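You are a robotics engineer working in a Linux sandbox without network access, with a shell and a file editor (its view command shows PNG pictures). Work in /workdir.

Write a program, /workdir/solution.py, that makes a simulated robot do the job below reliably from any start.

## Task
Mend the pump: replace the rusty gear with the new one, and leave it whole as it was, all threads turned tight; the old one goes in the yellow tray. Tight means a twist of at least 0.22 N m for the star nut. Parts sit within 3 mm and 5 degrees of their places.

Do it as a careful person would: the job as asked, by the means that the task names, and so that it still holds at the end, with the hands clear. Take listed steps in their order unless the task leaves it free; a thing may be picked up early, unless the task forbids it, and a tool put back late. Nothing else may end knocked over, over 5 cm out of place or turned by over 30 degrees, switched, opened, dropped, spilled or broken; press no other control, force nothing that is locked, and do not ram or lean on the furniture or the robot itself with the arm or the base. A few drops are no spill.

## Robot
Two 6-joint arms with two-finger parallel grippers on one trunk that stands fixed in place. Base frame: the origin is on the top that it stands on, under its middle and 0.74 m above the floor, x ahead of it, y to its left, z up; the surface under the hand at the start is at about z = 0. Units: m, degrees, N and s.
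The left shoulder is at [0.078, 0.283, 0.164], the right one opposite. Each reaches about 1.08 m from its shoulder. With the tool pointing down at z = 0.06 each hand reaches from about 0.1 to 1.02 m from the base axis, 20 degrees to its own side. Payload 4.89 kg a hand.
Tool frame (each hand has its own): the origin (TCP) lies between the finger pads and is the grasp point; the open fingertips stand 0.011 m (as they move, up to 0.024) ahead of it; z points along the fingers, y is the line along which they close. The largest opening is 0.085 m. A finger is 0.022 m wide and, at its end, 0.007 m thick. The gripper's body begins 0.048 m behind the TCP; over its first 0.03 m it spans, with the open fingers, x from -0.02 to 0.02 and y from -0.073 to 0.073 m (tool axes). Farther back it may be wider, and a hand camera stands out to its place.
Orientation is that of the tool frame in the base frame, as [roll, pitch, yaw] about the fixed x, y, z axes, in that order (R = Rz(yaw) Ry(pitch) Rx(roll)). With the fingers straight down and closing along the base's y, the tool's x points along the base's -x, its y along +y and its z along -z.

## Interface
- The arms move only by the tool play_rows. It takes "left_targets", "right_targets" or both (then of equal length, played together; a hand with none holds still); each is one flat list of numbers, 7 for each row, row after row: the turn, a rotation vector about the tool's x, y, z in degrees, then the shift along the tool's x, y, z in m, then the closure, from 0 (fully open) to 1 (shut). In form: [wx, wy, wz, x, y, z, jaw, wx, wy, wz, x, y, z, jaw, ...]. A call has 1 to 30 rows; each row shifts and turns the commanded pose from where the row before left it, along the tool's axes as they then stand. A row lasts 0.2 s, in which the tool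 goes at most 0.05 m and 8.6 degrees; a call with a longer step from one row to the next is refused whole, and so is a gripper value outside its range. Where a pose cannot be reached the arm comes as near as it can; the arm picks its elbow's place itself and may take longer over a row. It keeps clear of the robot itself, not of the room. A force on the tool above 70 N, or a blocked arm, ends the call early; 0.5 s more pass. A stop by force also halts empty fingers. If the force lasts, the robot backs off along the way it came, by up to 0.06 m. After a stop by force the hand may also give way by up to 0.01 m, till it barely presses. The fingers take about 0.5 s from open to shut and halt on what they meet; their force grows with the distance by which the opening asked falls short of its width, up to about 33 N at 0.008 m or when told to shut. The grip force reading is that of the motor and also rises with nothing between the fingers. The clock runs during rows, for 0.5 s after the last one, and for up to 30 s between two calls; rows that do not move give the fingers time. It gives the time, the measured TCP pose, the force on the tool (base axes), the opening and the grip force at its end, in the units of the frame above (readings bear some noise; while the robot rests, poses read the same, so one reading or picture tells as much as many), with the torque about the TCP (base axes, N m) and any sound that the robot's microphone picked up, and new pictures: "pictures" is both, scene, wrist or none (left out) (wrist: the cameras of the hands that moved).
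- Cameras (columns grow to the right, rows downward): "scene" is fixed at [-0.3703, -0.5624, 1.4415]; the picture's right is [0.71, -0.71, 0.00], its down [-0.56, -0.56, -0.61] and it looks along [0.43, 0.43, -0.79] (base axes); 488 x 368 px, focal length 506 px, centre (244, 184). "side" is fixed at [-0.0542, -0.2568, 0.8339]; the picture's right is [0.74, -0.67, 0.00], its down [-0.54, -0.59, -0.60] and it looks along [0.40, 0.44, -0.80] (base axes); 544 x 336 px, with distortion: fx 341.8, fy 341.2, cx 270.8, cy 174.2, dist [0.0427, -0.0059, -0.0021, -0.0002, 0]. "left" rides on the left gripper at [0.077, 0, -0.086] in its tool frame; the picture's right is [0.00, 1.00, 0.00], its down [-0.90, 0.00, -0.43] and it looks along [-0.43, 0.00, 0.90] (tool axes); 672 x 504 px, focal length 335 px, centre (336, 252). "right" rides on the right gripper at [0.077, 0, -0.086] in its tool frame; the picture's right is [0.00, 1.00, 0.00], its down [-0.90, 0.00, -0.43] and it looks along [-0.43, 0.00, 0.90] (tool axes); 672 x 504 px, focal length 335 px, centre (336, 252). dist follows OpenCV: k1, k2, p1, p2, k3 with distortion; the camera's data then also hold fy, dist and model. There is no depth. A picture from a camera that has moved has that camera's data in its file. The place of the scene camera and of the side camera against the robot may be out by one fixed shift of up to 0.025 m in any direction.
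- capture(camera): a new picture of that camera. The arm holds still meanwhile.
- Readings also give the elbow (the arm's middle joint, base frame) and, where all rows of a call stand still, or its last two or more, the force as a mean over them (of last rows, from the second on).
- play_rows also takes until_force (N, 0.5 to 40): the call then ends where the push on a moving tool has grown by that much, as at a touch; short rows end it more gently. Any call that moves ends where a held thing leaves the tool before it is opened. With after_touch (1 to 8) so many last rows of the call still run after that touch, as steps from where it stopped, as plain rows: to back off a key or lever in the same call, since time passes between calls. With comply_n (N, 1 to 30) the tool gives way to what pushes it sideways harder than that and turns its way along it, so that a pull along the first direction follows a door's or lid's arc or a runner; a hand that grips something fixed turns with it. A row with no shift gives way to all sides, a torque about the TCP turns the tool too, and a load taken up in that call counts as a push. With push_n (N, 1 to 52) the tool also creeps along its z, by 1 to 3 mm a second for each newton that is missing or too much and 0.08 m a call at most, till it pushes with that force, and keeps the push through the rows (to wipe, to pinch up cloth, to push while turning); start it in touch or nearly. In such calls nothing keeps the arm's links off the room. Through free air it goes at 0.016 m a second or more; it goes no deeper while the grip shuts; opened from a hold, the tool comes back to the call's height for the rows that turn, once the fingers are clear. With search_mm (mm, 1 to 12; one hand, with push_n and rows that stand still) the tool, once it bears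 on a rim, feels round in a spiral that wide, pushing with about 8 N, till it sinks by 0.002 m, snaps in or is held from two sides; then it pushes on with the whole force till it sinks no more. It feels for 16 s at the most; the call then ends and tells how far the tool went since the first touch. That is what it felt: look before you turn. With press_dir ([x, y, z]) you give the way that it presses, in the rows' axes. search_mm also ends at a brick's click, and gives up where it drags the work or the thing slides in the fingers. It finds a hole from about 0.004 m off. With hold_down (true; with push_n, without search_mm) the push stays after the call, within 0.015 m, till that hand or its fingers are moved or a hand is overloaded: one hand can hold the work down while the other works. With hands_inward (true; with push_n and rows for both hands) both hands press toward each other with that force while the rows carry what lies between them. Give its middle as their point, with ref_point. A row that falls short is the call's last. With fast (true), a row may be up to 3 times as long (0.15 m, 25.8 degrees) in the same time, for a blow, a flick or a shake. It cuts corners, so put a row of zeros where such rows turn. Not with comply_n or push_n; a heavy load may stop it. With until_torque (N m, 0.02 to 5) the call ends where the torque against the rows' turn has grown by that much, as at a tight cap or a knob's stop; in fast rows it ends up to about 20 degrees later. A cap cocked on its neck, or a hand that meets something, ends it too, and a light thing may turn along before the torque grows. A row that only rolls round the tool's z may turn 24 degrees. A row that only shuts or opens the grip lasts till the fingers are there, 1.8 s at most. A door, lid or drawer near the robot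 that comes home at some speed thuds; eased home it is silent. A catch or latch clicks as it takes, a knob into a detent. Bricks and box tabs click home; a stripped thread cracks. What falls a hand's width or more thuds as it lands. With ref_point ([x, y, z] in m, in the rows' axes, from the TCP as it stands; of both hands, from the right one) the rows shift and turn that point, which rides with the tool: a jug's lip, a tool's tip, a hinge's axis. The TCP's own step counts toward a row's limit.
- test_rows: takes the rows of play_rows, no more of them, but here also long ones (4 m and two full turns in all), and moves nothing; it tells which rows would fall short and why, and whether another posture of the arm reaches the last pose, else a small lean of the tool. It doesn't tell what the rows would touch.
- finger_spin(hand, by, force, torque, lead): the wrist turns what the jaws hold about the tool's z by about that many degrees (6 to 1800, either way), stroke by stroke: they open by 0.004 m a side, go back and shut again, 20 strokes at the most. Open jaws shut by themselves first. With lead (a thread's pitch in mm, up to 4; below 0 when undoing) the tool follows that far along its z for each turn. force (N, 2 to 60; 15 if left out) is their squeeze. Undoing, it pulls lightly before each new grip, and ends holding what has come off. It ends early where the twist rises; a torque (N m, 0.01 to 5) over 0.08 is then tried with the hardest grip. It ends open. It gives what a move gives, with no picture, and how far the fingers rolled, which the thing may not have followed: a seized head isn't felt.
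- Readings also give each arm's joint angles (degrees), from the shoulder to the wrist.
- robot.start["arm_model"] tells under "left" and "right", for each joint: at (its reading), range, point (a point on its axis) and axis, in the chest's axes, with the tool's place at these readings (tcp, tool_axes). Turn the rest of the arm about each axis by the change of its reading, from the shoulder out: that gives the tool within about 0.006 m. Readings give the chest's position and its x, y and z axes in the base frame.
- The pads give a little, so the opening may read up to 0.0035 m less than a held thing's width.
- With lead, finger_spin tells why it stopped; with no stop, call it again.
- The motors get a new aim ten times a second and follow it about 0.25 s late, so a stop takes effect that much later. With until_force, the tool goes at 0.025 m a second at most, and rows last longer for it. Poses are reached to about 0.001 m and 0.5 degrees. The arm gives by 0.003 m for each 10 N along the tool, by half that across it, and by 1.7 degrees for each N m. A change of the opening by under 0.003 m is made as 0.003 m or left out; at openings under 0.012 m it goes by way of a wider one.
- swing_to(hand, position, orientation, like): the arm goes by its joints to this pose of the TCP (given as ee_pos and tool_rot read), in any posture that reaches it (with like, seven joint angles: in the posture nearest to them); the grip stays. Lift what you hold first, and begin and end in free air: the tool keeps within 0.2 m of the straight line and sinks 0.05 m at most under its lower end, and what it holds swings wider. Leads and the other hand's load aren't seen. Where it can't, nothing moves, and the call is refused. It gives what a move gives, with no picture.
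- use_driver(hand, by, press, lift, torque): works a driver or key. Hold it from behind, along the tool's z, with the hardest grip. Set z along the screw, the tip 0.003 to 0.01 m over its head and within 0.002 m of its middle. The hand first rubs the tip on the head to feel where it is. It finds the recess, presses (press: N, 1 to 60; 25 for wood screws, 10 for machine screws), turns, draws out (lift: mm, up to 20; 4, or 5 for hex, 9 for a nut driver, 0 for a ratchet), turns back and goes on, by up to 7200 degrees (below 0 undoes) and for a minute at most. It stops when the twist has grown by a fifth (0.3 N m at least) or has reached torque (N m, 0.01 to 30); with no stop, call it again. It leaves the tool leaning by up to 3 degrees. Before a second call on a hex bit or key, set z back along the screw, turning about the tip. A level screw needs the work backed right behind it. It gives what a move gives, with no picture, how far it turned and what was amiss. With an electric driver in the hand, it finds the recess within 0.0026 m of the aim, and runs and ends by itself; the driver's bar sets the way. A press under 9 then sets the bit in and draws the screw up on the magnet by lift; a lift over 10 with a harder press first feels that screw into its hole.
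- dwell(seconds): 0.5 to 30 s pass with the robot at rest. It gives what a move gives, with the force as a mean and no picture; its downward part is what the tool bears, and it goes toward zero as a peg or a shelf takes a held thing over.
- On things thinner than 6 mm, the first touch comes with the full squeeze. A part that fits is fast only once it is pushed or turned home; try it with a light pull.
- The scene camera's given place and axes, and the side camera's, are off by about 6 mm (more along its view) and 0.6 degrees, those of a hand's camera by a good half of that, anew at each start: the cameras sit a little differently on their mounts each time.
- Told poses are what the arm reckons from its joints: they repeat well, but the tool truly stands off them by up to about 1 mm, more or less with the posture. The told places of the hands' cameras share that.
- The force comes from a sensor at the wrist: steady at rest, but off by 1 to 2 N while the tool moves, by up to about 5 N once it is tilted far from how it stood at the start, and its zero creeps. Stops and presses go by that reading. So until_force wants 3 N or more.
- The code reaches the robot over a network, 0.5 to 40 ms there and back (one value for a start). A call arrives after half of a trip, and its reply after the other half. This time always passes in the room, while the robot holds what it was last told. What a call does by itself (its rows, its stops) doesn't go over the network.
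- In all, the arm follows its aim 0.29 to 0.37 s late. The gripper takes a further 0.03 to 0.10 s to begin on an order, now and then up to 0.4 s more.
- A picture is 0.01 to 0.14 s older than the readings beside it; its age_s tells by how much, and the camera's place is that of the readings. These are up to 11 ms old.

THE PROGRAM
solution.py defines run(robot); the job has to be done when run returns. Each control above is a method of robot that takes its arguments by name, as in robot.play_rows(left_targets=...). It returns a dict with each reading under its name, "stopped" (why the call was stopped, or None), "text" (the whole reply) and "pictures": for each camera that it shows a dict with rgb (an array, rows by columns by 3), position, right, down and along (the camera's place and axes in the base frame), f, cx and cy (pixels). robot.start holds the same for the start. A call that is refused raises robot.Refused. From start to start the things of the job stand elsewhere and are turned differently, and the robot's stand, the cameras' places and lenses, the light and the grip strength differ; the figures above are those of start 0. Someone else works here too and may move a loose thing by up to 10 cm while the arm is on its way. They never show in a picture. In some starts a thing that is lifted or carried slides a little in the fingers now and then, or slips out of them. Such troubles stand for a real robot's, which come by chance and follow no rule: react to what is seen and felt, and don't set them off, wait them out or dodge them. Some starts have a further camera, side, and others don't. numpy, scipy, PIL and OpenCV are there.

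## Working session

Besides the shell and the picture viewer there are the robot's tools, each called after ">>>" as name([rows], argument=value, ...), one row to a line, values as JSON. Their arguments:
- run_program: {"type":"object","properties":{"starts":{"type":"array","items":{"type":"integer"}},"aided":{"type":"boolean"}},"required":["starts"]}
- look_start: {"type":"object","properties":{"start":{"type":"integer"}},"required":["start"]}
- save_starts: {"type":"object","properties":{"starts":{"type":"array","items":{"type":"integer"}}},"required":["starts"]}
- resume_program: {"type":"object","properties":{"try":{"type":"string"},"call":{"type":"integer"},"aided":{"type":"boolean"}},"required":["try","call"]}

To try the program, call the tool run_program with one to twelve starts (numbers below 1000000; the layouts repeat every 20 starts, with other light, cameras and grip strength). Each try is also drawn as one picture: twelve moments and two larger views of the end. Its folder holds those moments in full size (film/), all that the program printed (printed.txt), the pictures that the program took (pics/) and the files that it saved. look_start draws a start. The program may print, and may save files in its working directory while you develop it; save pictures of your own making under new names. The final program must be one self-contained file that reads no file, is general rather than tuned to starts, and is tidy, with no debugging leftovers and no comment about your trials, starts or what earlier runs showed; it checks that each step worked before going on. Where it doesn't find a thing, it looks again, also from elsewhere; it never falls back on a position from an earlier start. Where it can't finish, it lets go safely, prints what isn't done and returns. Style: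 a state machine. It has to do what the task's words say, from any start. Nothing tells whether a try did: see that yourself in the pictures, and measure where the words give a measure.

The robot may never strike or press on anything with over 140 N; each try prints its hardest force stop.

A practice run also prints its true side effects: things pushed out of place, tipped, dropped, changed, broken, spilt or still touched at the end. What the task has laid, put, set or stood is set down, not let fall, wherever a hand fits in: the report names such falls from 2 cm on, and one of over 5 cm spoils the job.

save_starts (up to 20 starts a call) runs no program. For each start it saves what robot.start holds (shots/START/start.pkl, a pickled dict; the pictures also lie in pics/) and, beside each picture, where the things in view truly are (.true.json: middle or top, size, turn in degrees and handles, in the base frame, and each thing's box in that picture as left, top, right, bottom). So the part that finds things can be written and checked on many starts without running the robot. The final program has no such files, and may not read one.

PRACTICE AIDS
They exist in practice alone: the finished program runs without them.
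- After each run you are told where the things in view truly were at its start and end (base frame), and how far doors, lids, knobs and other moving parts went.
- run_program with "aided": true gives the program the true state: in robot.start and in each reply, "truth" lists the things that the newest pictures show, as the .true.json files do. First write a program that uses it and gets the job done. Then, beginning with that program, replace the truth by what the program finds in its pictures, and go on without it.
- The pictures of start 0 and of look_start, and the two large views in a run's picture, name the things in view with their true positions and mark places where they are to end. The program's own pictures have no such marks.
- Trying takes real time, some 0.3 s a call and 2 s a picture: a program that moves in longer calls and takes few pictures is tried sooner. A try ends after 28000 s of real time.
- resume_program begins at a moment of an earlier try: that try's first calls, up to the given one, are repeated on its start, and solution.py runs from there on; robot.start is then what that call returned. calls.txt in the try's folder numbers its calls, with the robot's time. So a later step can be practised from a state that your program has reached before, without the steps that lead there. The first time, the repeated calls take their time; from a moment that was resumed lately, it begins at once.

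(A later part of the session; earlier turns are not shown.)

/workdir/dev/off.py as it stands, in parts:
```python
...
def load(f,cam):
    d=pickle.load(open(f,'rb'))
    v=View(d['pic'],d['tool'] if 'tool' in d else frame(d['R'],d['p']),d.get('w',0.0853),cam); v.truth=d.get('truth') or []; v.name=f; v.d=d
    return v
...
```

```bash
cd /workdir; ls dev runs | head -80; cat solution.py | head -120; cat dev/t7.py dev/t8.py dev/t9.py 2>/dev/null | head -150
```

```text
dev:
cal0.npy
lib0.py
lib1.py
lib2.py
m1.py
m2.py
m3.py
meas.py
mont.py
off.py
t1.py
t2.py
t3.py
t4.py
t5.py
t6.py
t7.py
t8.py
t9.py

runs:
002_start0
003_start0
004_start0
005_start0
006_start0
007_start0
008_start0
009_start0
010_start0
011_start1
011_start17
011_start2
011_start3
012_start10
012_start12
012_start13
012_start14
012_start18
012_start20
012_start4
012_start5
012_start6
012_start7
012_start8
012_start9
import numpy as np, math, pickle, time
from scipy.spatial.transform import Rotation as Rot
from PIL import Image
np.set_printoptions(precision=4, suppress=True, linewidth=160)
def rpy(a): return Rot.from_euler('xyz', a, degrees=True).as_matrix()
def down(yaw, tilt=0.0):
    return Rot.from_euler('z', yaw, degrees=True).as_matrix() @ rpy([180, 0, 180]) @ Rot.from_euler('y', tilt, degrees=True).as_matrix()
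def J(w): return 1 - w / 0.086
def tip(w): return float(np.interp(w, [0, 0.017, 0.038, 0.06, 0.0853], [0.0239, 0.024, 0.0225, 0.0186, 0.0105]))
def T(r, name): return [(t.get('centre'), t.get('yaw'), t.get('tilt')) for t in r['truth'] if t['name']==name]
def skew(v): return np.array([[0,-v[2],v[1]],[v[2],0,-v[0]],[-v[1],v[0],0]])
NOISE=np.diag([0.00035**2]*3+[0.0025**2]*3)
class Arm:
    def __init__(s, robot, side):
        s.r, s.side = robot, side
        s.last = robot.start
        s.jaw = J(s.w) if s.last[side+'_grasp_force']<5 else 1
        s.jaw=min(max(s.jaw,0),1)
        s.sync()
    def sync(s): s.cp, s.cR, s.P = s.p, s.R, NOISE.copy()
    @property
    def p(s): return np.array(s.last[s.side + '_ee_pos'], float)
    @property
    def R(s): return rpy(s.last[s.side + '_tool_rot'])
    @property
    def F(s): return np.array(s.last.get(s.side + '_mean force', s.last[s.side + '_wrist_force']), float)
    @property
    def M(s): return np.array(s.last[s.side + '_moment'], float)
    @property
    def w(s): return s.last[s.side + '_gripper_width']
    def rows(s, p, R, jaw=None, step=0.045, turn=8.0):
        p0, R0 = s.cp, s.cR
        jaw = s.jaw if jaw is None else jaw
        w = Rot.from_matrix(R0.T @ R).as_rotvec(degrees=True)
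        n = max(1, math.ceil(np.linalg.norm(p - p0) / step), math.ceil(np.linalg.norm(w) / turn))
        out = []; Rk = R0
        for k in range(n):
            out.append([*(w / n), *(Rk.T @ (p - p0) / n), jaw])
            Rk = Rk @ Rot.from_rotvec(w / n, degrees=True).as_matrix()
        return out
    def play(s, rows, free=False, **kw):
        for i in range(0, len(rows), 30):
            s.last = s.r.play_rows(**{s.side + '_targets': [float(v) for r in rows[i:i + 30] for v in r]}, **kw)
            p0=s.cp
            for r in rows[i:i+30]:
                s.cp = s.cp + s.cR @ np.array(r[3:6]); s.cR = s.cR @ Rot.from_rotvec(r[:3], degrees=True).as_matrix()
            A=np.eye(6); A[:3,3:]=-skew(s.cp-p0); s.P=A@s.P@A.T+0.02*NOISE
            st=s.last['stopped']
            if st:
                if 'as was asked' not in st: print('  stopped:', st[:250])
                if "row's line" in st and 'until_torque' not in kw:
                    u=(s.cp-p0)/np.linalg.norm(s.cp-p0); s.cp=p0+u*(u@(s.p-p0))
                else: s.sync()
                break
            if 'push_n' in kw: s.sync()
            if free:
                e=np.r_[s.p-s.cp, Rot.from_matrix(s.R@s.cR.T).as_rotvec()]
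                if np.linalg.norm(e[:3])>0.0016: print('  big innovation',e[:3]*1e3); s.P=s.P+10*NOISE
                K=s.P@np.linalg.inv(s.P+NOISE); d=K@e; s.P=s.P-K@s.P
                s.cp=s.cp+d[:3]; s.cR=Rot.from_rotvec(d[3:]).as_matrix()@s.cR
        s.jaw = rows[-1][6]
        return s.last
    def show(s, tag=''):
        print(tag, 'p', s.p, 'e', ((s.p-s.cp)*1000).round(1), 'yaw', s.last[s.side+'_tool_rot'], 'F', s.F.round(1), 'M', s.M, 'w', s.w, s.last[s.side+'_grasp_force'], s.last.get('sound',''))
    def go(s, p, R=None, jaw=None, step=0.045, free=True, **kw):
        p = np.array(p, float); R = s.cR if R is None else R
        s.play(s.rows(p, R, jaw, step), free=free, **kw)
        return s.last
    def grip(s, jaw):
        s.play([[0,0,0,0,0,0,jaw]])
    def snap(s, name):
        r = s.r.capture(camera=s.side)
        pic = r['pictures'][s.side]
        Image.fromarray(pic['rgb']).save(name + '.png')
        pickle.dump(dict(pic=pic, p=s.p, R=s.R, w=s.w, truth=r.get('truth')), open(name + '.pkl', 'wb'))
        return r
def roll(deg, dz, jaw):
    n = math.ceil(abs(deg)/24)
    return [[0,0,deg/n,0,0,dz/n,jaw]]*n
def still(n, jaw): return [[0,0,0,0,0,0,jaw]]*n
def view(target, dist, yaw, tilt):
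    R = down(yaw, tilt)
    along = R @ np.array([-0.43, 0, 0.903])
    cam = np.array(target) - dist * along
    return cam - R @ np.array([0.077, 0, -0.086]), R
def run(robot):
    t0=time.time()
    a = Arm(robot, 'right'); l = Arm(robot,'left')
    l.go([*l.p[:2],0.48]); l.go([0.4,0.7,0.5],down(45)); l.go([0.02,0.92,0.5],down(100))
    a.last=l.last; a.go([*a.p[:2],0.42])
    th={}
    for k,(x,y,tl) in enumerate([(0.44,-0.03,15),(0.24,-0.10,20),(0.20,0.14,5),(0.42,0.14,0)]):
        a.go([x,y,0.41],down(90,tl)); r=a.snap('o%d'%k)
        for t in r['truth']: th[t['name']]=t
    c=np.array(th['pump cover']['centre']); c[2]=0.078
    a.go([*c[:2],0.38]); a.go(*view(c,0.22,90,25.5)); a.snap('a0')
    for k,y in enumerate((210,150,30,90)):
        a.go([*c[:2],0.18],down(y)); a.snap('a%d'%(k+1))
    def test(p,yaw,extra=[]):
        rows=a.rows(np.array([p[0],p[1],a.cp[2]]),down(yaw),step=1,turn=300)
        rows.append([0,0,0,0,0,a.cp[2]-p[2],0])
        r=robot.test_rows(right_targets=[float(v) for x in rows+extra for v in x])
        return 'ok' if 'every row' in r['text'] else r['text'][28:100]
    out=[]
    for dy in (-0.051,0.051):
        out.append(test([c[0],c[1]+dy,0.11],90,[[0,0,60,0,0,0,0.5],[0,0,-90,0,0,0,0.5],[0,0,-90,0,0,0,0.5]]))
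    g=th['new gear']['centre']; t=th['worn parts tray']['centre']
    out.append(test([g[0],g[1],0.047],90)); out.append(test([t[0],t[1],0.05],90))
    print(out)
    a.go([*c[:2],0.26]); a.go([g[0],g[1],0.26]); a.snap('g0'); a.go([g[0],g[1],0.16]); a.snap('g1')
    print('real',round(time.time()-t0))
exec(open('/workdir/dev/off.py').read())
from scipy.optimize import least_squares
def dims(cases,model,x0,name):
    # cases: (views,pose) ; model(x)-> list of (outline(N,2), z, prism-list for visibility)
    x=np.array(x0,float)
    for it in range(4):
        S=model(x); obs=[]
        for k,(views,pose) in enumerate(cases):
            pose=refine(views,S,pose,[.002,.002,.00005,.02,.02,3],(3,2,1.5)); cases[k]=(views,pose)
            for v in views:
                p=invert(v.eye)@pose; i=v.edges_of(S,p); uv,n=v.normals(apply(p,S.points[i]),S.ways[i]@p[:3,:3].T)
                o,f,st=v.nearest_edges(uv,n,2.5); obs.append((v,p,i[f],(uv+o[:,None]*n)[f],n[f]))
        N=len(S.points)
        def res(x):
            P=model(x,S).points
            return np.concatenate([((v.pixels(apply(p,P[i]))-q)*n).sum(1) for v,p,i,q,n in obs])
        x=least_squares(res,x,loss='cauchy',f_scale=0.4,diff_step=None,x_scale=1,max_nfev=10,jac='3-point').x
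    print(name,x,np.median(abs(res(x))))
_rim=Prism.rim
def rim(self,z,spacing):
    loop=self.outline; way=np.roll(loop,-1,0)-loop; mid=loop+way/2
    way=way/np.linalg.norm(way,axis=1,keepdims=True)
    return np.c_[mid,0*mid[:,0]+z],np.c_[way,0*mid[:,0]]
Prism.rim=rim
def nut(x,S=None):
    ring=circle(1.0,corners=96); a=np.arctan2(ring[:,1],ring[:,0])
    return Shape([Prism(circle(8), 0, 8, ''), Prism(ring*(x[0]+x[1]*np.cos(6*a)+x[2]*np.cos(12*a))[:,None], x[3], x[4]), Prism(circle(x[5]), -1, x[4], 'top', True)])
def sub(o,n=2): return np.vstack([o[k]+(o[(k+1)%len(o)]-o[k])*t/n for k in range(len(o)) for t in range(n)])
def gear(x,S=None):
    flank=[(x[0],x[1]),(18.0,x[2]),(x[3],x[4])]
    tooth=np.array([(r,-h,0) for r,h in flank]+[(r,h,0) for r,h in flank[::-1]])
    o=sub(np.vstack([apply(turn('z',30*k),tooth)[:,:2] for k in range(12)]))
    return Shape([Prism(o,x[7],x[8]),Prism(circle(9),20,38.5,''),Prism(circle(x[5]),38.5,x[6],'top')])
N=[];G=[]
for d in sorted(glob.glob('/workdir/runs/012_*')):
    cam=Camera(); cam.mount,cam.bench_hue,P=pickle.load(open(d+'/cal.pk','rb'))
    A=[load(f,cam) for f in sorted(glob.glob(d+'/a?.pkl'))]; g=[load(f,cam) for f in sorted(glob.glob(d+'/g?.pkl'))]
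    N+=[(A,P@shift(s*0.051,0,0.078)) for s in (1,-1)]
    t=truth(A,'new gear')
    if g: G.append((g+A,level(*t['centre'][:2],P[2,3],t['yaw'])))
dims(N,nut,[17.9,2.46,0.01,8,22,4.45],'nut')
dims(G,gear,[13.85,2.6,1.8,20.3,.6,7.5,40,0.01,20],'gear')
cam=Camera(); cam.mount,cam.bench_hue,P=pickle.load(open('/workdir/runs/002_start0/cal.pk','rb'))
L=lambda n:load('/workdir/runs/%s_start0/%s.pkl'%tuple(n.split('/')),cam)
v=[L('008/n0'),L('008/n1'),L('008/n2')]
dims([(v[:2],level(0.142,-0.13,-0.0005,-30)),(v[2:],level(0.1417,-0.1297,-0.0005,-30))],nut,[17.9,2.46,0.01,8,22,4.45],'nut close')
exec(open('/workdir/dev/off.py').read())
cam=Camera(); cam.mount,cam.bench_hue,P=pickle.load(open('/workdir/runs/002_start0/cal.pk','rb'))
L=lambda n:load('/workdir/runs/%s_start0/%s.pkl'%tuple(n.split('/')),cam)
V=[L(n) for n in ['006/e0','006/e1','006/e2','006/e3','007/h3','008/p1','008/c1','007/h1']]
for z in (15,16,17,18,19):
  for r in (6.6,7.1,7.5):
    S=Shape([*HOUSING[:2],*[Prism(circle(r, x, y, 6, 30), 12, z, 'top') for x in (74, -74) for y in (28, -28)]],spacing=1.5)
    print(z,r,round(np.mean([likeness(v,S,P) for v in V]),2),end='; ')
exec(open('/workdir/dev/off.py').read())
ims=[]
for d in sorted(glob.glob('/workdir/runs/012_*'))+sorted(glob.glob('/workdir/runs/011_*'))[:3]:
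    cam=Camera(); cam.mount,cam.bench_hue,P=pickle.load(open(d+'/cal.pk','rb'))
    O=[load(f,cam) for f in sorted(glob.glob(d+'/o?.pkl'))]; A=[load(f,cam) for f in sorted(glob.glob(d+'/a?.pkl'))]
    g=truth(O,'new gear'); t=truth(O,'worn parts tray') or truth(O,'yellow tray'); c=t.get('centre',t.get('top'))
    t0=time.time(); R=Room(O+A,[(WHOLE_PUMP,P),(NEW_GEAR,level(*g['centre'][:2],0,0)),(TRAY,level(c[0],c[1],0,t['yaw']))])
    im=cv2.applyColorMap((R.heights/0.3*215+40*(R.heights>0)).astype(np.uint8),cv2.COLORMAP_TURBO)[...,::-1].copy()
    for S,p in [(WHOLE_PUMP,P),(NEW_GEAR,level(*g['centre'][:2],0,0)),(TRAY,level(c[0],c[1],0,t['yaw']))]:
        i=np.round((apply(p,S.skin)-R.CORNER)/R.CELL).astype(int); im[i[:,0],i[:,1]]=255
    im=cv2.resize(im[::-1,::-1],None,fx=1.6,fy=1.6,interpolation=cv2.INTER_NEAREST); cv2.putText(im,d[-7:],(5,15),0,0.5,(255,255,255)); ims.append(im)
print(time.time()-t0); sheet(ims,4)
```

View /workdir/start0/pics/000_side.png

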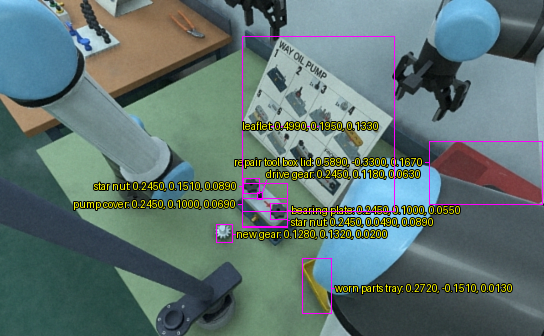

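View /workdir/start0/pics/000_scene.png

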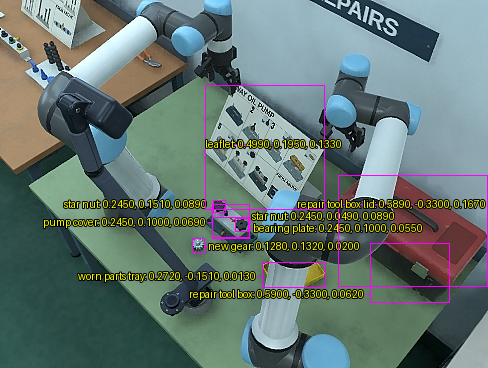

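```bash
cd /workdir; ls runs/002_start0 runs/010_start0 runs/012_start4 | head -90; cat runs/010_start0/calls.txt | cut -c1-200 | head -50
```

```text
runs/002_start0:
a0.pkl
a0.png
a1.pkl
a1.png
a2.pkl
a2.png
a3.pkl
a3.png
a4.pkl
a4.png
a5.pkl
a5.png
a6.pkl
a6.png
a7.pkl
a7.png
cal.pk
calls.txt
film
film.png
pics
printed.txt
solution.py

runs/010_start0:
calls.txt
film
film.png
pics
printed.txt
solution.py
t.pkl
t.png

runs/012_start4:
a0.pkl
a0.png
a1.pkl
a1.png
a2.pkl
a2.png
a3.pkl
a3.png
a4.pkl
a4.png
cal.pk
cal2.pk
calls.txt
film
film.png
g0.pkl
g0.png
g1.pkl
g1.png
o0.pkl
o0.png
o1.pkl
o1.png
o2.pkl
o2.png
o3.pkl
o3.png
pics
printed.txt
solution.py
1 1.2 s play_rows
2 4.3 s play_rows
3 5.8 s play_rows
4 8.1 s play_rows
5 8.9 s play_rows
6 12.0 s play_rows
7 18.1 s play_rows
8 24.3 s play_rows
9 30.4 s play_rows
10 36.5 s play_rows
11 42.8 s play_rows
12 48.5 s play_rows
13 54.6 s play_rows
14 60.3 s play_rows
15 66.4 s play_rows
16 72.3 s play_rows
17 78.0 s play_rows
18 83.7 s play_rows
19 84.5 s play_rows
20 84.5 s capture
21 85.8 s play_rows
22 86.7 s play_rows
23 88.1 s play_rows
24 88.1 s capture
25 89.3 s play_rows
26 90.4 s play_rows
27 92.9 s play_rows
28 92.9 s capture
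29 99.2 s play_rows
30 99.2 s capture
31 105.0 s play_rows
32 105.1 s capture
33 111.4 s play_rows
34 116.9 s play_rows
35 122.4 s play_rows
36 127.9 s play_rows
37 133.4 s play_rows
38 138.8 s play_rows
39 144.3 s play_rows
40 149.8 s play_rows
41 149.8 s capture
42 154.7 s play_rows
43 160.8 s play_rows
44 165.3 s play_rows
45 166.3 s play_rows
46 166.3 s capture
47 167.9 s play_rows
48 169.2 s play_rows
49 170.5 s play_rows
50 171.8 s play_rows
```

View /workdir/start0/pics/000_left.png

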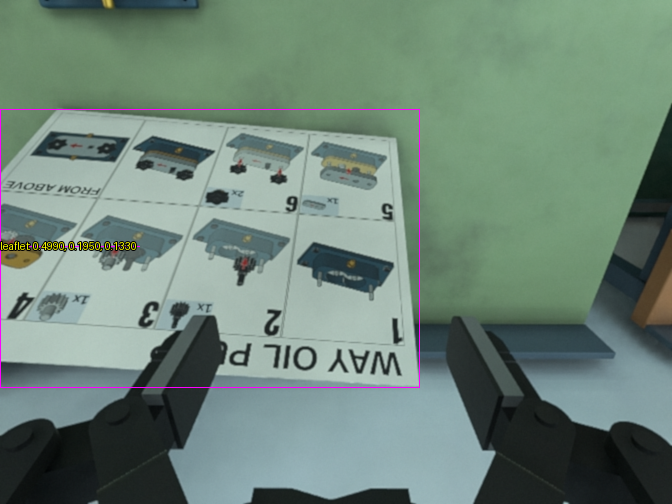

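```bash
cd /workdir; sed -n '/^def run/,$p' runs/010_start0/solution.py; cat runs/010_start0/printed.txt | cut -c1-220 | head -60
```

```text
def run(robot):
    a = Arm(robot, 'right'); o=J(0.05); xy=[0.245,0.049]
    a.show('start'); print(T(a.snap('t'),'star nut'))
    a.go([*xy,0.135]); a.go([*xy,0.125])
    a.play([[0,0,0,0,0,0.002,1]]*8, until_force=4); a.show('touch'); print(T(a.snap('t'),'star nut'))
    z=a.p[2]
    a.go([*xy,z-0.0015],free=False); a.play(still(2,1)); a.show('pressed')
    yaw=np.degrees(np.arctan2(-a.cR[1,0],-a.cR[0,0])); print('yaw',yaw)
    for k in range(11):
        a.play(still(1,o)+roll(-180,0,o)+still(1,o)+still(1,1)+roll(180,0.000625,1)+still(1,1)) if (k or abs(yaw-30)<20) else a.play(roll(180,0.000625,1)+still(1,1))
        a.show('stroke %d'%k)
        if k in (0,1,2,10): print(T(a.snap('t'),'star nut'))
    for k in range(4):
        a.play(still(1,o)+roll(-180,0,o)+still(1,o)+still(1,1)+still(2,1)); a.show('grip')
        a.play([[0,0,8,0,0,0.00125*8/360,1]]*22+[[0,0,4,0,0,0,1]], until_torque=0.08); a.show('stroke %d'%k)
        if a.last['stopped']: break
    print(a.last['text'][-700:]); print(T(a.snap('t'),'star nut'))
    for k in range(22):
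        a.play([[0,0,3,0,0,0,1]]+still(2,1)); a.show('step')
    print(T(a.snap('t'),'star nut'))
    a.play(still(1,o)); a.show('open');  print(T(a.snap('t'),'star nut'))
start p [0.2449 0.0489 0.1518] e [0. 0. 0.] yaw [-179.9, 0.1, 29.9] F [ 0.1  0.  -1. ] M [ 0.    0.03 -0.04] w 0.0357 32.9 
[([0.245, 0.151, 0.089], -90.0, 0), ([0.245, 0.049, 0.128], 90.0, 0)]
touch p [0.2449 0.0488 0.1201] e [-0.1  0.   0. ] yaw [-179.8, 0.1, 29.9] F [-0.1 -0.6  0.4] M [ 0.11  0.04 -0.01] w 0.0357 32.0 
[([0.245, 0.151, 0.089], -90.0, 0), ([0.245, 0.049, 0.097], 90.0, 0)]
pressed p [0.2449 0.0488 0.1201] e [-0.1 -0.2  1.5] yaw [-179.9, 0.2, 29.9] F [-2.6 -3.7  3.2] M [ 0.09 -0.02 -0.02] w 0.0357 32.7 
yaw -150.10008726272625
stroke 0 p [0.2448 0.049  0.1197] e [-0.2 -0.   1.7] yaw [-179.8, 0.0, -150.0] F [-1.  -1.4  4.9] M [0.05 0.07 0.03] w 0.0357 32.7 
[([0.245, 0.151, 0.089], -90.0, 0), ([0.245, 0.049, 0.096], -90.0, 0)]
stroke 1 p [0.2446 0.0488 0.1174] e [-0.4 -0.2  0. ] yaw [180.0, 0.1, -150.1] F [-0.4 -0.2 -0.3] M [0.   0.03 0.02] w 0.0357 32.8 
[([0.245, 0.151, 0.089], -90.0, 0), ([0.245, 0.049, 0.095], 90.0, 0)]
stroke 2 p [0.2444 0.0488 0.1167] e [-0.6 -0.2 -0. ] yaw [-179.9, -0.1, -150.2] F [-2.6 -2.7  0.9] M [0.01 0.04 0.02] w 0.0357 33.0 
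[([0.245, 0.151, 0.089], -90.0, 0), ([0.245, 0.049, 0.095], -90.0, 0)]
stroke 3 p [0.2443 0.0485 0.1158] e [-0.7 -0.5 -0.3] yaw [179.9, -0.1, -150.3] F [-2.1 -2.5  0.1] M [0.02 0.02 0.02] w 0.0357 32.7 
stroke 4 p [0.2443 0.0486 0.115 ] e [-0.7 -0.4 -0.5] yaw [-180.0, -0.2, -150.1] F [-2.2 -2.1  0.8] M [-0.02  0.02  0.  ] w 0.0357 32.4 
stroke 5 p [0.2444 0.0486 0.1141] e [-0.6 -0.4 -0.8] yaw [179.8, -0.2, -150.3] F [-1.3 -2.4  0.3] M [-0.01  0.07  0.02] w 0.0357 32.4 
stroke 6 p [0.2442 0.0485 0.1131] e [-0.8 -0.5 -1.1] yaw [-179.9, -0.1, -150.0] F [-2.6 -2.3  0.1] M [-0.01  0.    0.01] w 0.0357 32.8 
stroke 7 p [0.2442 0.0486 0.1126] e [-0.8 -0.4 -1. ] yaw [179.9, -0.1, -150.2] F [-2.  -2.8  0.5] M [ 0.06 -0.03  0.  ] w 0.0357 32.5 
stroke 8 p [0.2446 0.0488 0.1118] e [-0.4 -0.2 -1.2] yaw [-180.0, -0.1, -150.2] F [-2.3 -3.   0.7] M [ 0.04 -0.01  0.01] w 0.0357 32.6 
stroke 9 p [0.2447 0.0488 0.1111] e [-0.3 -0.2 -1.3] yaw [179.9, 0.0, -150.1] F [-2.2 -2.4  0.4] M [-0.03  0.02  0.02] w 0.0357 32.3 
stroke 10 p [0.2446 0.0489 0.1106] e [-0.4 -0.1 -1.1] yaw [180.0, 0.1, -150.2] F [-2.5 -2.3  0.4] M [-0.02  0.05  0.01] w 0.0357 32.9 
[([0.245, 0.151, 0.089], -90.0, 0), ([0.245, 0.049, 0.09], -90.0, 0)]
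grip p [0.2452 0.0492 0.1104] e [ 0.2  0.2 -1.3] yaw [179.9, 0.2, 30.0] F [ 0.6 -0.2  0. ] M [ 0.01  0.07 -0.01] w 0.0357 32.9 
stroke 0 p [0.2445 0.0487 0.1097] e [-0.5 -0.3 -1.4] yaw [179.9, 0.1, -149.8] F [-2.5 -3.   0.4] M [0.02 0.05 0.04] w 0.0357 32.3 
grip p [0.2452 0.0492 0.1101] e [ 0.2  0.2 -1. ] yaw [-179.9, 0.1, 29.9] F [ 0.3 -0.  -0.2] M [ 0.01  0.03 -0.01] w 0.0357 32.8 
  stopped: stopped in row 3 (right hand): the torque grew by the amount asked; the commanded pose is now the measured one
stroke 1 p [0.2452 0.0492 0.1101] e [0. 0. 0.] yaw [-179.9, 0.1, 26.4] F [-0.1 -0.2 -0.1] M [ 0.03  0.   -0.11] w 0.0357 32.3 
853
left_grasp_force: 0.0
left_joint angles: [-7.5, -15.8, 0.0, 101.0, 85.3, 90.1, -7.6]
left_elbow: [-0.0541, 0.3982, 0.5729]
right_ee_pos: [0.2452, 0.0492, 0.1101]
right_tool_rot: [-179.9, 0.1, 26.4]
right_wrist_force: [-0.1, -0.2, -0.1]
right_moment: [0.03, 0.0, -0.11]
right_gripper_width: 0.0357
right_grasp_force: 32.3
right_joint angles: [53.0, 9.4, 0.0, 116.7, 126.1, 89.9, -153.4]
right_elbow: [0.096, -0.3599, 0.5832]
right joints allow a turn about the tool's z of: [320.0, -20.0]
chest position: [0.0, 0.0, 0.164]
chest axes: [[1.0, 0.0, 0.0], [0.0, 1.0, 0.0], [0.0, 0.0, 1.0]]
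stopped in row 3 (right hand): the torque grew by the amount asked; the commanded pose is now the measured one
[([0.245, 0.151, 0.089], -90.0, 0), ([0.245, 0.049, 0.089], 86.0, 0)]
step p [0.2452 0.0492 0.1101] e [0. 0. 0.] yaw [-179.9, 0.1, 23.9] F [ 0.4 -0.  -0.6] M [0.02 0.03 0.11] w 0.0357 33.2 
step p [0.2452 0.0492 0.1101] e [0. 0. 0.] yaw [-179.9, 0.1, 20.9] F [ 0.4  0.  -0.2] M [-0.05  0.05  0.1 ] w 0.0357 32.9 
step p [0.2452 0.0491 0.1101] e [ 0.  -0.1  0. ] yaw [-179.9, 0.1, 18.1] F [0.2 0.  0. ] M [-0.02 -0.01  0.16] w 0.0357 33.1 
step p [0.2452 0.0491 0.11  ] e [ 0.  -0.1 -0.1] yaw [-179.9, 0.1, 15.3] F [ 0.6 -0.2  0. ] M [0.04 0.09 0.18] w 0.0357 32.5 
step p [0.2452 0.0491 0.11  ] e [ 0.  -0.1 -0.1] yaw [-179.9, 0.1, 12.4] F [ 0.8 -0.1  0.3] M [-0.24 -0.08  0.24] w 0.0357 33.5 
step p [0.2452 0.0491 0.11  ] e [ 0.  -0.1 -0.1] yaw [-179.9, 0.1, 9.3] F [ 0.6 -0.3  0.6] M [ 0.1  -0.25  0.24] w 0.0357 32.8 
step p [0.2452 0.0491 0.11  ] e [ 0.  -0.1 -0.1] yaw [180.0, 0.1, 6.4] F [ 0.3 -0.2  1. ] M [-0.16 -0.2   0.35] w 0.0357 32.8 
step p [0.2452 0.0491 0.11  ] e [ 0.  -0.1 -0.1] yaw [-180.0, 0.1, 3.5] F [ 0.6 -0.4  1.3] M [-0.12  0.17  0.38] w 0.0357 32.7 
step p [0.2452 0.0491 0.11  ] e [ 0.  -0.1 -0.1] yaw [-180.0, 0.0, 0.6] F [ 0.8 -0.2  1.2] M [ 0.06 -0.1   0.47] w 0.0357 32.7 
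step p [0.2452 0.0491 0.1099] e [ 0.  -0.1 -0.2] yaw [179.9, 0.0, -2.2] F [ 0.5 -0.3  1. ] M [ 0.09 -0.11  0.53] w 0.0357 32.9 
step p [0.2452 0.0491 0.1098] e [ 0.  -0.1 -0.3] yaw [179.9, 0.0, -5.1] F [ 0.4 -0.4  1.5] M [-0.26  0.14  0.57] w 0.0357 32.7 
step p [0.2452 0.0491 0.1097] e [ 0.  -0.1 -0.4] yaw [179.9, 0.1, -8.1] F [ 1.1 -0.4  1.3] M [ 0.35 -0.22  0.65] w 0.0359 32.7 
step p [0.2452 0.0491 0.1096] e [ 0.  -0.1 -0.5] yaw [179.8, 0.1, -11.1] F [ 0.7 -0.8  1.2] M [-0.37  0.45  0.67] w 0.0359 32.6 
step p [0.2452 0.049  0.1097] e [ 0.  -0.2 -0.4] yaw [179.9, 0.0, -14.2] F [ 0.7 -0.3 -0.1] M [-0.28  0.29  0.6 ] w 0.0359 33.0 
step p [0.2452 0.049  0.1098] e [ 0.  -0.2 -0.3] yaw [179.8, 0.0, -16.8] F [ 0.8 -0.4 -0.3] M [ 0.34 -0.25  0.79] w 0.0363 32.5 
step p [0.2451 0.0491 0.1098] e [-0.1 -0.1 -0.3] yaw [179.8, 0.1, -19.7] F [ 0.1 -0.  -0.2] M [ 0.23 -0.19  0.79] w 0.0367 33.1 
step p [0.245  0.0491 0.1099] e [-0.2 -0.1 -0.2] yaw [179.8, 0.1, -22.7] F [ 0.2 -0.2 -0.2] M [ 0.32 -0.25  0.69] w 0.0376 32.3 
```

```bash
cd /workdir; sed -n '/^def run/,$p' runs/005_start0/solution.py; grep -h "stopped" runs/00*/printed.txt runs/010*/printed.txt | cut -c1-300 | sort | uniq -c | head -20; cat dev/t4.py | head -60
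```

```text
def run(robot):
    a = Arm(robot, 'right')
    a.go([a.p[0], a.p[1], 0.40])
    a.go([0.245,-0.03,0.35], down(90))
    a.go([0.245,0.049,0.2], down(90))
    unscrew(a, [0.245,0.049], 0.088+tip(0.036), 30, 180, 16)
    a.go(a.cp+[0,0,0.03]); a.snap('n0')
    put(a, [0.14,-0.06], 0.033, 90); a.snap('n1')
    a.go([0.245,0.049,0.2], down(90)); a.snap('s0')
    a.go([0.245,0.151,0.2], down(90))
    unscrew(a, [0.245,0.151], 0.0968+tip(0.036), 30, 180, 16, rise=False)
    a.go(a.cp+[0,0,0.03]); a.snap('n2')
    put(a, [0.14,-0.13], 0.033, 90); a.snap('n3')
    a.go([0.245,0.1,0.2], down(90), jaw=0)
    a.go(*a.view([0.245,0.1,0.078], 0.17, 90, 25.5)); a.snap('c0')
    a.go([0.245,0.1,0.15], down(90), jaw=0); a.snap('c1')
    a.go([0.245,0.1,0.062+tip(0.058)]); a.snap('c2'); a.grip(1); a.snap('c3')
    a.go(a.cp+[0,0,0.045], step=0.008); a.snap('c4')
    put(a, [0.165,0.02], 0.021, 90); a.snap('c5')
    a.go([0.245,0.1,0.2], down(90), jaw=0)
    a.go(*a.view([0.245,0.1,0.06], 0.17, 90, 25.5)); a.snap('p0')
    a.go([0.245,0.1,0.15], down(90), jaw=0); a.snap('p1')
    a.go([0.245,0.1,0.0512+tip(0.058)]); a.snap('p2'); a.grip(1); a.snap('p3')
    a.go(a.cp+[0,0,0.055], step=0.008); a.snap('p4')
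    put(a, [0.34,0.03], 0.021, 90); a.snap('p5')
    a.go([0.245,0.1,0.2], down(90), jaw=0)
    a.go(*a.view([0.245,0.1,0.05], 0.17, 90, 25.5)); a.snap('g0')
    a.go([0.245,0.082,0.15], down(90), jaw=J(0.04)); a.snap('g1')
    a.go([0.245,0.082,0.053+tip(0.016)]); a.snap('g2'); a.grip(1); a.snap('g3')
    a.go(a.cp+[0,0,0.055], step=0.008); a.snap('g4')
    put(a, [0.272,-0.151], 0.051, 90); a.snap('g5')
    a.go([0.245,0.1,0.2], down(90), jaw=0)
    a.go(*a.view([0.245,0.1,0.05], 0.15, 90, 25.5)); a.snap('e0')
    a.go([0.245,0.082,0.12], down(90), jaw=0); a.snap('e1')
    a.go([0.245,0.082,0.16], down(0), jaw=0); a.snap('e2')
    a.go(*a.view([0.245,0.1,0.06], 0.19, 0, -25)); a.snap('e3')
    a.go(*a.view([0.245,0.0,0.0], 0.45, 90, 25.5)); a.snap('e4')
      1   stopped: stopped in row 1 (right hand): the held thing left the tool; the commanded pose is now the measured one
      1   stopped: stopped in row 10 (right hand): the force on the tool changed by as much as was asked; the commanded pose now lies on the row's line, as far along as 
      1   stopped: stopped in row 11 (right hand): the force on the tool changed by as much as was asked; the commanded pose now lies on the row's line, as far along as the tool got
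      1   stopped: stopped in row 15 (right hand): the force on the tool changed by as much as was asked; the commanded pose now lies on the row's line, as far along as the tool got
      1   stopped: stopped in row 2 (right hand): the force on the tool passed its limit at 70 N (the readings are from after the stop); the commanded pose is now the me
      1   stopped: stopped in row 2 (right hand): the held thing left the tool; the commanded pose is now the measured one
      3   stopped: stopped in row 3 (right hand): the held thing left the tool; the commanded pose is now the measured one
      1   stopped: stopped in row 3 (right hand): the torque grew by the amount asked; the commanded pose is now the measured one
      2   stopped: stopped in row 4 (right hand): the force on the tool changed by as much as was asked; the commanded pose now lies on the row's line, as far along as t
      1   stopped: stopped in row 4 (right hand): the held thing left the tool; the commanded pose is now the measured one
      4   stopped: stopped in row 5 (right hand): the force on the tool changed by as much as was asked; the commanded pose now lies on the row's line, as far along as t
      1   stopped: stopped in row 6 (right hand): the force on the tool changed by as much as was asked; the commanded pose now lies on the row's line, as far along as t
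      1   stopped: stopped in row 6 (right hand): the held thing left the tool; the commanded pose is now the measured one
      1   stopped: stopped in row 7 (right hand): the force on the tool passed its limit at 70 N (the readings are from after the stop); the commanded pose is now the me
      1   stopped: stopped in row 7 (right hand): the held thing left the tool; the commanded pose is now the measured one
      2   stopped: stopped in row 8 (right hand): the force on the tool changed by as much as was asked; the commanded pose now lies on the row's line, as far along as the tool got
      1   stopped: stopped in row 9 (right hand): the force on the tool changed by as much as was asked; the commanded pose now lies on the row's line, as far along as the tool got
      1 29.52293872833252 None {'stopped': None, 'clock': 220.3, 'right_ee_pos': [0.2451, 0.0488, 0.1127], 'right_tool_rot': [179.9, -1.5, -90.6], 'right_wrist_force': [0.0, 0.0, 0.0], 'right_mean force': [0.02, -0.1, -0.34], 'right_moment': [0.03, 0.0, -0.01], 'right_gripper_width': 0.0525, 'right_grasp_fo
      1 31.582390785217285 None {'stopped': None, 'clock': 177.8, 'right_ee_pos': [0.2452, 0.0488, 0.1107], 'right_tool_rot': [178.9, -1.2, -90.9], 'right_wrist_force': [0.4, -0.2, -0.2], 'right_mean force': [0.13, -0.19, -0.48], 'right_moment': [0.04, 0.06, -0.02], 'right_gripper_width': 0.0521, 'right_gra
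      1 32.46126961708069 None {'stopped': None, 'clock': 262.1, 'right_ee_pos': [0.2447, 0.0491, 0.1143], 'right_tool_rot': [-179.5, -1.3, -90.6], 'right_wrist_force': [0.4, -0.1, -0.7], 'right_mean force': [0.29, 0.16, -0.68], 'right_moment': [0.02, 0.05, -0.01], 'right_gripper_width': 0.0525, 'right_gras
exec(open('/workdir/dev/off.py').read())
D=[]
for d in sorted(glob.glob('/workdir/runs/012_*')):
    cam=Camera(); O=[load(f,cam) for f in sorted(glob.glob(d+'/o?.pkl'))]; A=[load(f,cam) for f in sorted(glob.glob(d+'/a?.pkl'))]
    D.append((cam,O,A,pickle.load(open(d+'/cal2.pk','rb')),np.array(truth(O,'pump cover')['centre'])))
def mk(base,bolts,holes,bz=11,cz=78,az=78,boltz=17):
    return Shape([Prism(oblong(170, 80, 3), 1, bz, base), Prism(oblong(130, 58, 16), 50, cz, 'top'), Prism(oblong(124, 52, 14), 12, 50, ''),Prism(ARROW, 77, az, 'top'),
      Prism(circle(6, -AXLE), 78, 96, ''),*[Prism(circle(21, x), 84, 100, '') for x in (STUD, -STUD)],
      *[Prism(oblong(12, 24, 1) + (0, y), 24, 36, '') for y in (37, -37)],
      *[Prism(circle(7.1, x, y, 6, 30), 12, boltz, bolts) for x in (74, -74) for y in (28, -28)],
      *[Prism(circle(4.45,x),90,100,holes,True) for x in (STUD,-STUD)]],spacing=2)
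for name,S in [('top11',mk('top','','')),('topfoot',mk('top foot','','')),('bolts holes',mk('','top','top')),('all',mk('top foot','top','top')),('cover holes',mk('','','top')),('bolts16',mk('','top','top',boltz=16)),('bolts18',mk('','top','top',boltz=18))]:
    WHOLE_PUMP=S; E=[];PER=[];M=[]
    for cam,O,A,(m,h,P),c in D:
        cam.mount=m
        mount=m
        def place(x, view): return invert(view.tool @ mount @ nudge(x[6:])) @ P @ nudge(x[:6])
        x=fit(A+O,S,place,[0.008, 0.008, 0.001, 0.05, 0.05, 2] + [0.004,0.004,0.008] + [0.4] * 3,(3,2,2,1.5,1.5,1.5))
        cam.mount=mount@nudge(x[6:]); P=P@nudge(x[:6])
        PER.append([xyw(refine([v],S,P,reaches=(2,1.5,1.5)))-xyw(P) for v in A]); E.append(xyw(P)-[c[0]*1e3,c[1]*1e3,0,-90])
        mm=invert(CAMERA_MOUNT)@cam.mount; M.append(np.r_[mm[:3,3]*1e3,rotation_vector(mm[:3,:3])])
    PER=np.array(PER)
    print(name,'err',np.mean(E,0),np.std(E,0),'view rms',np.sqrt((PER**2).mean((0,1))),'mount mean',np.mean(M,0),np.std(M,0)[3:])
```

```bash
cd /workdir; sed -n '/^def unscrew/,/^def run/p' runs/005_start0/solution.py; grep -B2 -A1 "left the tool" runs/00*/printed.txt runs/010*/printed.txt | cut -c1-210 | head -70; sed -n 60,80p runs/010_start0/printed.txt | cut -c1-200
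```

```text
def unscrew(a, xy, z0, yaw0, stroke, n, rise=True):
    o = J(0.05)
    a.go([*xy, z0+0.04], down(yaw0), jaw=o); a.go([*xy, z0])
    for k in range(n):
        t=time.time()
        lead = 0.00125*stroke/360
        rows = [] if k==0 else still(1,o)+roll(stroke, 0.0015+(0 if rise else lead), o)+still(1,o)
        a.play(rows+still(1,1)+roll(-stroke, -lead-0.0015, 1)+still(2,1))
        a.show('stroke %d %.1fs'%(k,time.time()-t))
        if a.F[2]>-2.2: break
def put(a, xy, z, yaw):
    a.go([*a.cp[:2], 0.16]); a.go([*xy, 0.16], down(yaw)); a.go([*xy, z+0.006])
    a.play([[0,0,0,0,0,0.002,1]]*10, until_force=4); a.show('down')
    a.grip(J(min(a.w+0.016,0.086))); a.go([*xy, 0.16])
def run(robot):
runs/005_start0/printed.txt-stroke 1 7.5s p [0.2445 0.1508 0.1195] e [-0.5    -0.2    -2.0679] r [-0.1 -0.  -0.3] F [-1.55  2.65 -2.7 ] M [ 0.05 -0.02 -0.06] w 0.0357 32.2 t 111.0
runs/005_start0/printed.txt-stroke 2 7.9s p [0.2443 0.1506 0.1194] e [-0.7    -0.4    -2.1679] r [-0.2  0.1 -0.2] F [-3.6   0.15 -1.42] M [ 0.01 -0.03 -0.07] w 0.0357 32.7 t 117.1
runs/005_start0/printed.txt:  stopped: stopped in row 1 (right hand): the held thing left the tool; the commanded pose is now the measured one
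runs/005_start0/printed.txt-go p [0.246  0.1506 0.1504] e [0. 0. 0.] r [0. 0. 0.] F [ 0.3  0.1 -0.6] M [ 0.01  0.05 -0.04] w 0.0 24.8 t 118.0
--
runs/005_start0/printed.txt-go p [0.2451 0.0998 0.0806] e [ 0.1    -0.2    -0.3545] r [-0.2  0.  -0.2] F [0.5 0.3 0.8] M [-0.01  0.08 -0.01] w 0.0853 0.0 t 136.5
runs/005_start0/printed.txt-grip p [0.245  0.0998 0.0808] e [ 0.     -0.2    -0.1545] r [ 0.  -0.  -0.2] F [ 0.32 -0.16  0.98] M [-0.28  0.23 -0.04] w 0.058 33.1 t 138.6
runs/005_start0/printed.txt:  stopped: stopped in row 6 (right hand): the held thing left the tool; the commanded pose is now the measured one
runs/005_start0/printed.txt-go p [0.2449 0.1    0.1256] e [0. 0. 0.] r [0. 0. 0.] F [-0.1 -0.6 -0.1] M [ 0.1  -0.02 -0.02] w 0.0048 0.1 t 140.7
--
runs/005_start0/printed.txt-  stopped: stopped in row 7 (right hand): the force on the tool passed its limit at 70 N (the readings are from after the stop); the commanded pose is now the me
runs/005_start0/printed.txt-go p [0.2449 0.0982 0.1008] e [0. 0. 0.] r [0. 0. 0.] F [ 0.5 -0.1  0. ] M [0.02 0.05 0.  ] w 0.0372 0.1 t 159.7
runs/005_start0/printed.txt:  stopped: stopped in row 2 (right hand): the held thing left the tool; the commanded pose is now the measured one
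runs/005_start0/printed.txt-go p [0.2445 0.0977 0.1578] e [0. 0. 0.] r [0. 0. 0.] F [ 0.5  0.2 -0.6] M [ 0.    0.07 -0.03] w 0.0 26.4 t 161.0
--
runs/005_start0/printed.txt-go p [0.2452 0.0824 0.0998] e [0. 0. 0.] r [0. 0. 0.] F [-0.5 -0.6  2.9] M [ 0.04  0.02 -0.02] w 0.0433 0.1 t 174.1
runs/005_start0/printed.txt-grip p [0.2451 0.0824 0.1015] e [-0.1  0.   1.7] r [0. 0. 0.] F [-0.57 -0.92  5.8 ] M [ 0.05  0.06 -0.01] w 0.0 22.9 t 175.5
runs/005_start0/printed.txt:  stopped: stopped in row 3 (right hand): the held thing left the tool; the commanded pose is now the measured one
runs/005_start0/printed.txt-go p [0.2452 0.0823 0.1187] e [0. 0. 0.] r [0. 0. 0.] F [ 0.   0.8 -0.4] M [-0.1   0.   -0.01] w 0.0 25.4 t 176.8
--
runs/007_start0/printed.txt-[([0.245, 0.082, 0.05], -14.0, 0)] [([0.245, 0.118, 0.063], -90.0, 0)]
runs/007_start0/printed.txt-grip p [0.3406 0.0298 0.0234] e [-0.2    -0.2     2.9455] r [-0.1 -0.   0.2] F [-0.6  -3.07  7.73] M [-0.11  0.02 -0.01] w 0.0 22.6 t 330.2
runs/007_start0/printed.txt:  stopped: stopped in row 3 (right hand): the held thing left the tool; the commanded pose is now the measured one
runs/007_start0/printed.txt-go p [0.3409 0.0301 0.0999] e [0. 0. 0.] r [0. 0. 0.] F [ 0.   0.2 -0.2] M [-0.02  0.   -0.02] w 0.0 26.4 t 331.3
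--
runs/007_start0/printed.txt-[([0.342, 0.107, 0.005], -102.0, 0)]
runs/007_start0/printed.txt-grip p [0.1662 0.0207 0.0287] e [1.7    0.7    6.7455] r [ 0.3 -0.4 -0.2] F [ 3.4  -3.02 17.84] M [-0.16 -0.16  0.03] w 0.058 32.2 t 381.2
runs/007_start0/printed.txt:  stopped: stopped in row 4 (right hand): the held thing left the tool; the commanded pose is now the measured one
runs/007_start0/printed.txt-go p [0.1644 0.0195 0.1598] e [0. 0. 0.] r [0. 0. 0.] F [ 0.5  0.5 -0.9] M [-0.04  0.03 -0.01] w 0.0004 1.4 t 382.8
--
runs/008_start0/printed.txt-gripped p [0.3416 0.0322 0.0335] e [0.6 1.2 8.3] yaw [-180.0, 0.6, -89.7] F [-1.2 -0.7 18. ] M [-0.01  0.1  -0.03] w 0.0 23.1 
runs/008_start0/printed.txt:  stopped: stopped in row 3 (right hand): the held thing left the tool; the commanded pose is now the measured one
runs/008_start0/printed.txt-lifted p [0.3401 0.0311 0.0734] e [0. 0. 0.] yaw [179.8, 0.2, -89.7] F [ 0.1  0.5 -0.2] M [-0.07  0.02 -0.03] w 0.0 25.2 
--
runs/008_start0/printed.txt-[([0.245, 0.099, 0.055], -90.0, 0)]
runs/008_start0/printed.txt-gripped p [0.1634 0.0201 0.0244] e [0.3 0.1 1.4] yaw [-179.5, 0.1, -91.1] F [-0.  -1.3  3.3] M [ 0.16 -0.11  0.  ] w 0.058 32.3 
runs/008_start0/printed.txt:  stopped: stopped in row 7 (right hand): the held thing left the tool; the commanded pose is now the measured one
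runs/008_start0/printed.txt-lifted p [0.1631 0.0197 0.1444] e [0. 0. 0.] yaw [-179.7, 0.0, -91.1] F [ 0.   0.  -0.7] M [-0.01 -0.02 -0.02] w 0.0 20.5 
step p [0.245  0.0491 0.1099] e [-0.2 -0.1 -0.2] yaw [179.8, 0.1, -22.7] F [ 0.2 -0.2 -0.2] M [ 0.32 -0.25  0.69] w 0.0376 32.3 
step p [0.2448 0.0492 0.11  ] e [-0.4  0.  -0.1] yaw [179.8, 0.1, -25.9] F [ 0.5 -0.3 -0.1] M [0.09 0.04 0.8 ] w 0.0384 32.4 
step p [0.2447 0.0492 0.1101] e [-0.5  0.   0. ] yaw [179.9, 0.1, -29.0] F [ 0.4 -0.  -0.8] M [ 0.2  -0.14  0.66] w 0.0393 32.9 
step p [0.2447 0.0493 0.1101] e [-0.5  0.1  0. ] yaw [179.9, 0.1, -32.2] F [ 0.6 -0.3 -0.7] M [-0.15  0.32  0.58] w 0.0397 32.0 
step p [0.2445 0.049  0.1102] e [-0.7 -0.2  0.1] yaw [179.9, 0.1, -35.0] F [ 0.8 -0.5 -0.3] M [ 0.36 -0.13  0.52] w 0.0399 33.0 
step p [0.245  0.0488 0.1106] e [-0.2 -0.4  0.5] yaw [179.9, 0.1, -38.3] F [ 1.2 -0.6 -0.1] M [ 0.24 -0.17  0.45] w 0.0403 32.8 
[([0.245, 0.151, 0.089], -90.0, 0), ([0.245, 0.049, 0.089], 43.0, 0)]
open p [0.245  0.049  0.1106] e [-0.2 -0.2  0.5] yaw [179.9, 0.1, -39.1] F [ 0.4 -0.4 -0.5] M [-0.03  0.   -0.01] w 0.0491 0.1 
[([0.245, 0.151, 0.089], -90.0, 0), ([0.245, 0.049, 0.089], 43.0, 0)]
```

```bash
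cd /workdir; cat dev/t2.py | head -50; python3 - <<'E'
import pickle,glob,json
for d in sorted(glob.glob('shots/*'),key=lambda s:int(s.split('/')[1])):
    th={}
    for f in glob.glob(d+'/pics/*.true.json'):
        j=json.load(open(f))
        for t in (j if isinstance(j,list) else j.get('things',[])): th[t['name']]=t
    def c(n): 
        t=th.get(n)
        return None if not t else [round(v,3) for v in (t.get('centre') or t.get('top'))[:2]]+[t.get('yaw')]
    print(d[6:],c('pump cover'),c('new gear'),c('worn parts tray') or c('yellow tray'),c('leaflet'))
E
```

```text
exec(open('/workdir/dev/off.py').read())
def calib(views,pump,fs):
    camera=views[0].camera; mount=camera.mount
    def place(x, view):
        return np.diag([1,1,1/(1+x[12]),1])@invert(view.tool @ mount @ nudge(x[6:])) @ pump @ nudge(x[:6])
    sigma = [0.008, 0.008, 0.001, 0.05, 0.05, 2] + [0.004,0.004,0.008] + [0.4] * 3+[fs]
    x = fit(views, WHOLE_PUMP, place, sigma, (8, 7, 5, 3, 2, 2, 1.5, 1.5))
    camera.mount = mount @ nudge(x[6:]); return pump @ nudge(x[:6]),x[12]
for fs in (1e-6,0.01):
  E=[]
  for d in sorted(glob.glob('/workdir/runs/01[12]_*')):
    cam=Camera(); O=[load(f,cam) for f in sorted(glob.glob(d+'/o?.pkl'))]; A=[load(f,cam) for f in sorted(glob.glob(d+'/a?.pkl'))]
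    cam.mount,cam.bench_hue,P=pickle.load(open(d+'/cal.pk','rb'))
    c=np.array(truth(O,'pump cover')['centre'])
    P,f=calib(A+O,P,fs)
    m=invert(CAMERA_MOUNT)@cam.mount
    per=np.array([(xyw(refine([v],WHOLE_PUMP,P))-xyw(P))[[0,1,3]] for v in A])
    e=xyw(P)-[c[0]*1e3,c[1]*1e3,0,-90]; E.append(e)
    print(d[-7:],e,m[:3,3]*1e3,rotation_vector(m[:3,:3]),'f%%%.2f'%(f*100),np.abs(per).max(0))
    if fs<1e-4: pickle.dump((cam.mount,cam.bench_hue,P),open(d+'/cal2.pk','wb'))
  print(np.mean(E,0),np.std(E,0))
0 [0.245, 0.1, -90.0] [0.128, 0.132, -24.0] [0.272, -0.151, 163.0] [0.499, 0.195, -95.0]
1 [0.145, 0.15, -90.0] [0.175, -0.064, 48.0] [0.165, -0.21, -90.0] [0.388, 0.226, -91.0]
2 [0.195, 0.15, -90.0] [0.05, 0.134, 25.0] [0.215, -0.21, -90.0] [0.436, 0.271, -98.0]
3 [0.195, 0.15, -90.0] [0.059, 0.118, -6.0] [0.215, -0.21, -90.0] [0.379, 0.161, -82.0]
4 [0.245, 0.1, -90.0] [0.368, 0.074, -41.0] [0.301, -0.129, -82.0] [0.525, 0.19, -92.0]
5 [0.245, 0.1, -90.0] [0.324, 0.175, -46.0] [0.24, -0.089, -53.0] [0.535, 0.106, -97.0]
6 [0.295, 0.1, -90.0] [0.421, 0.122, -130.0] [0.325, -0.129, -32.0] [0.585, 0.107, -93.0]
7 [0.145, 0.1, -90.0] [0.237, 0.123, -62.0] [0.165, -0.26, -90.0] [0.436, 0.135, -86.0]
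8 [0.295, 0.15, -90.0] [0.163, 0.058, -17.0] [0.315, -0.21, -90.0] [0.506, 0.219, -110.0]
9 [0.195, 0.15, -90.0] [0.261, 0.291, -74.0] [0.215, -0.21, -90.0] [0.444, 0.171, -86.0]
10 [0.195, 0.05, -90.0] [0.25, -0.141, -119.0] [0.215, -0.31, -90.0] [0.457, 0.101, -89.0]
11 [0.195, 0.15, -90.0] [0.269, 0.005, -179.0] [0.215, -0.21, -90.0] [0.455, 0.206, -100.0]
12 [0.195, 0.15, -90.0] [0.272, 0.131, -124.0] [0.215, -0.21, -90.0] [0.455, 0.195, -98.0]
13 [0.245, 0.1, -90.0] [0.144, 0.037, 105.0] [0.265, -0.26, -90.0] [0.522, 0.175, -91.0]
14 [0.245, 0.1, -90.0] [0.093, -0.044, 167.0] [0.283, -0.158, 76.0] [0.483, 0.118, -89.0]
16 [0.195, 0.15, -90.0] [0.265, -0.014, 123.0] [0.215, -0.21, -90.0] [0.457, 0.265, -82.0]
17 [0.145, 0.15, -90.0] [-0.009, -0.097, -178.0] [0.165, -0.21, -90.0] [0.403, 0.238, -76.0]
18 [0.245, 0.1, -90.0] [0.21, 0.214, 141.0] [0.265, -0.26, -90.0] [0.509, 0.238, -91.0]
19 [0.245, 0.1, -90.0] [0.144, 0.004, -122.0] [0.265, -0.26, -90.0] [0.43, 0.169, -82.0]
```

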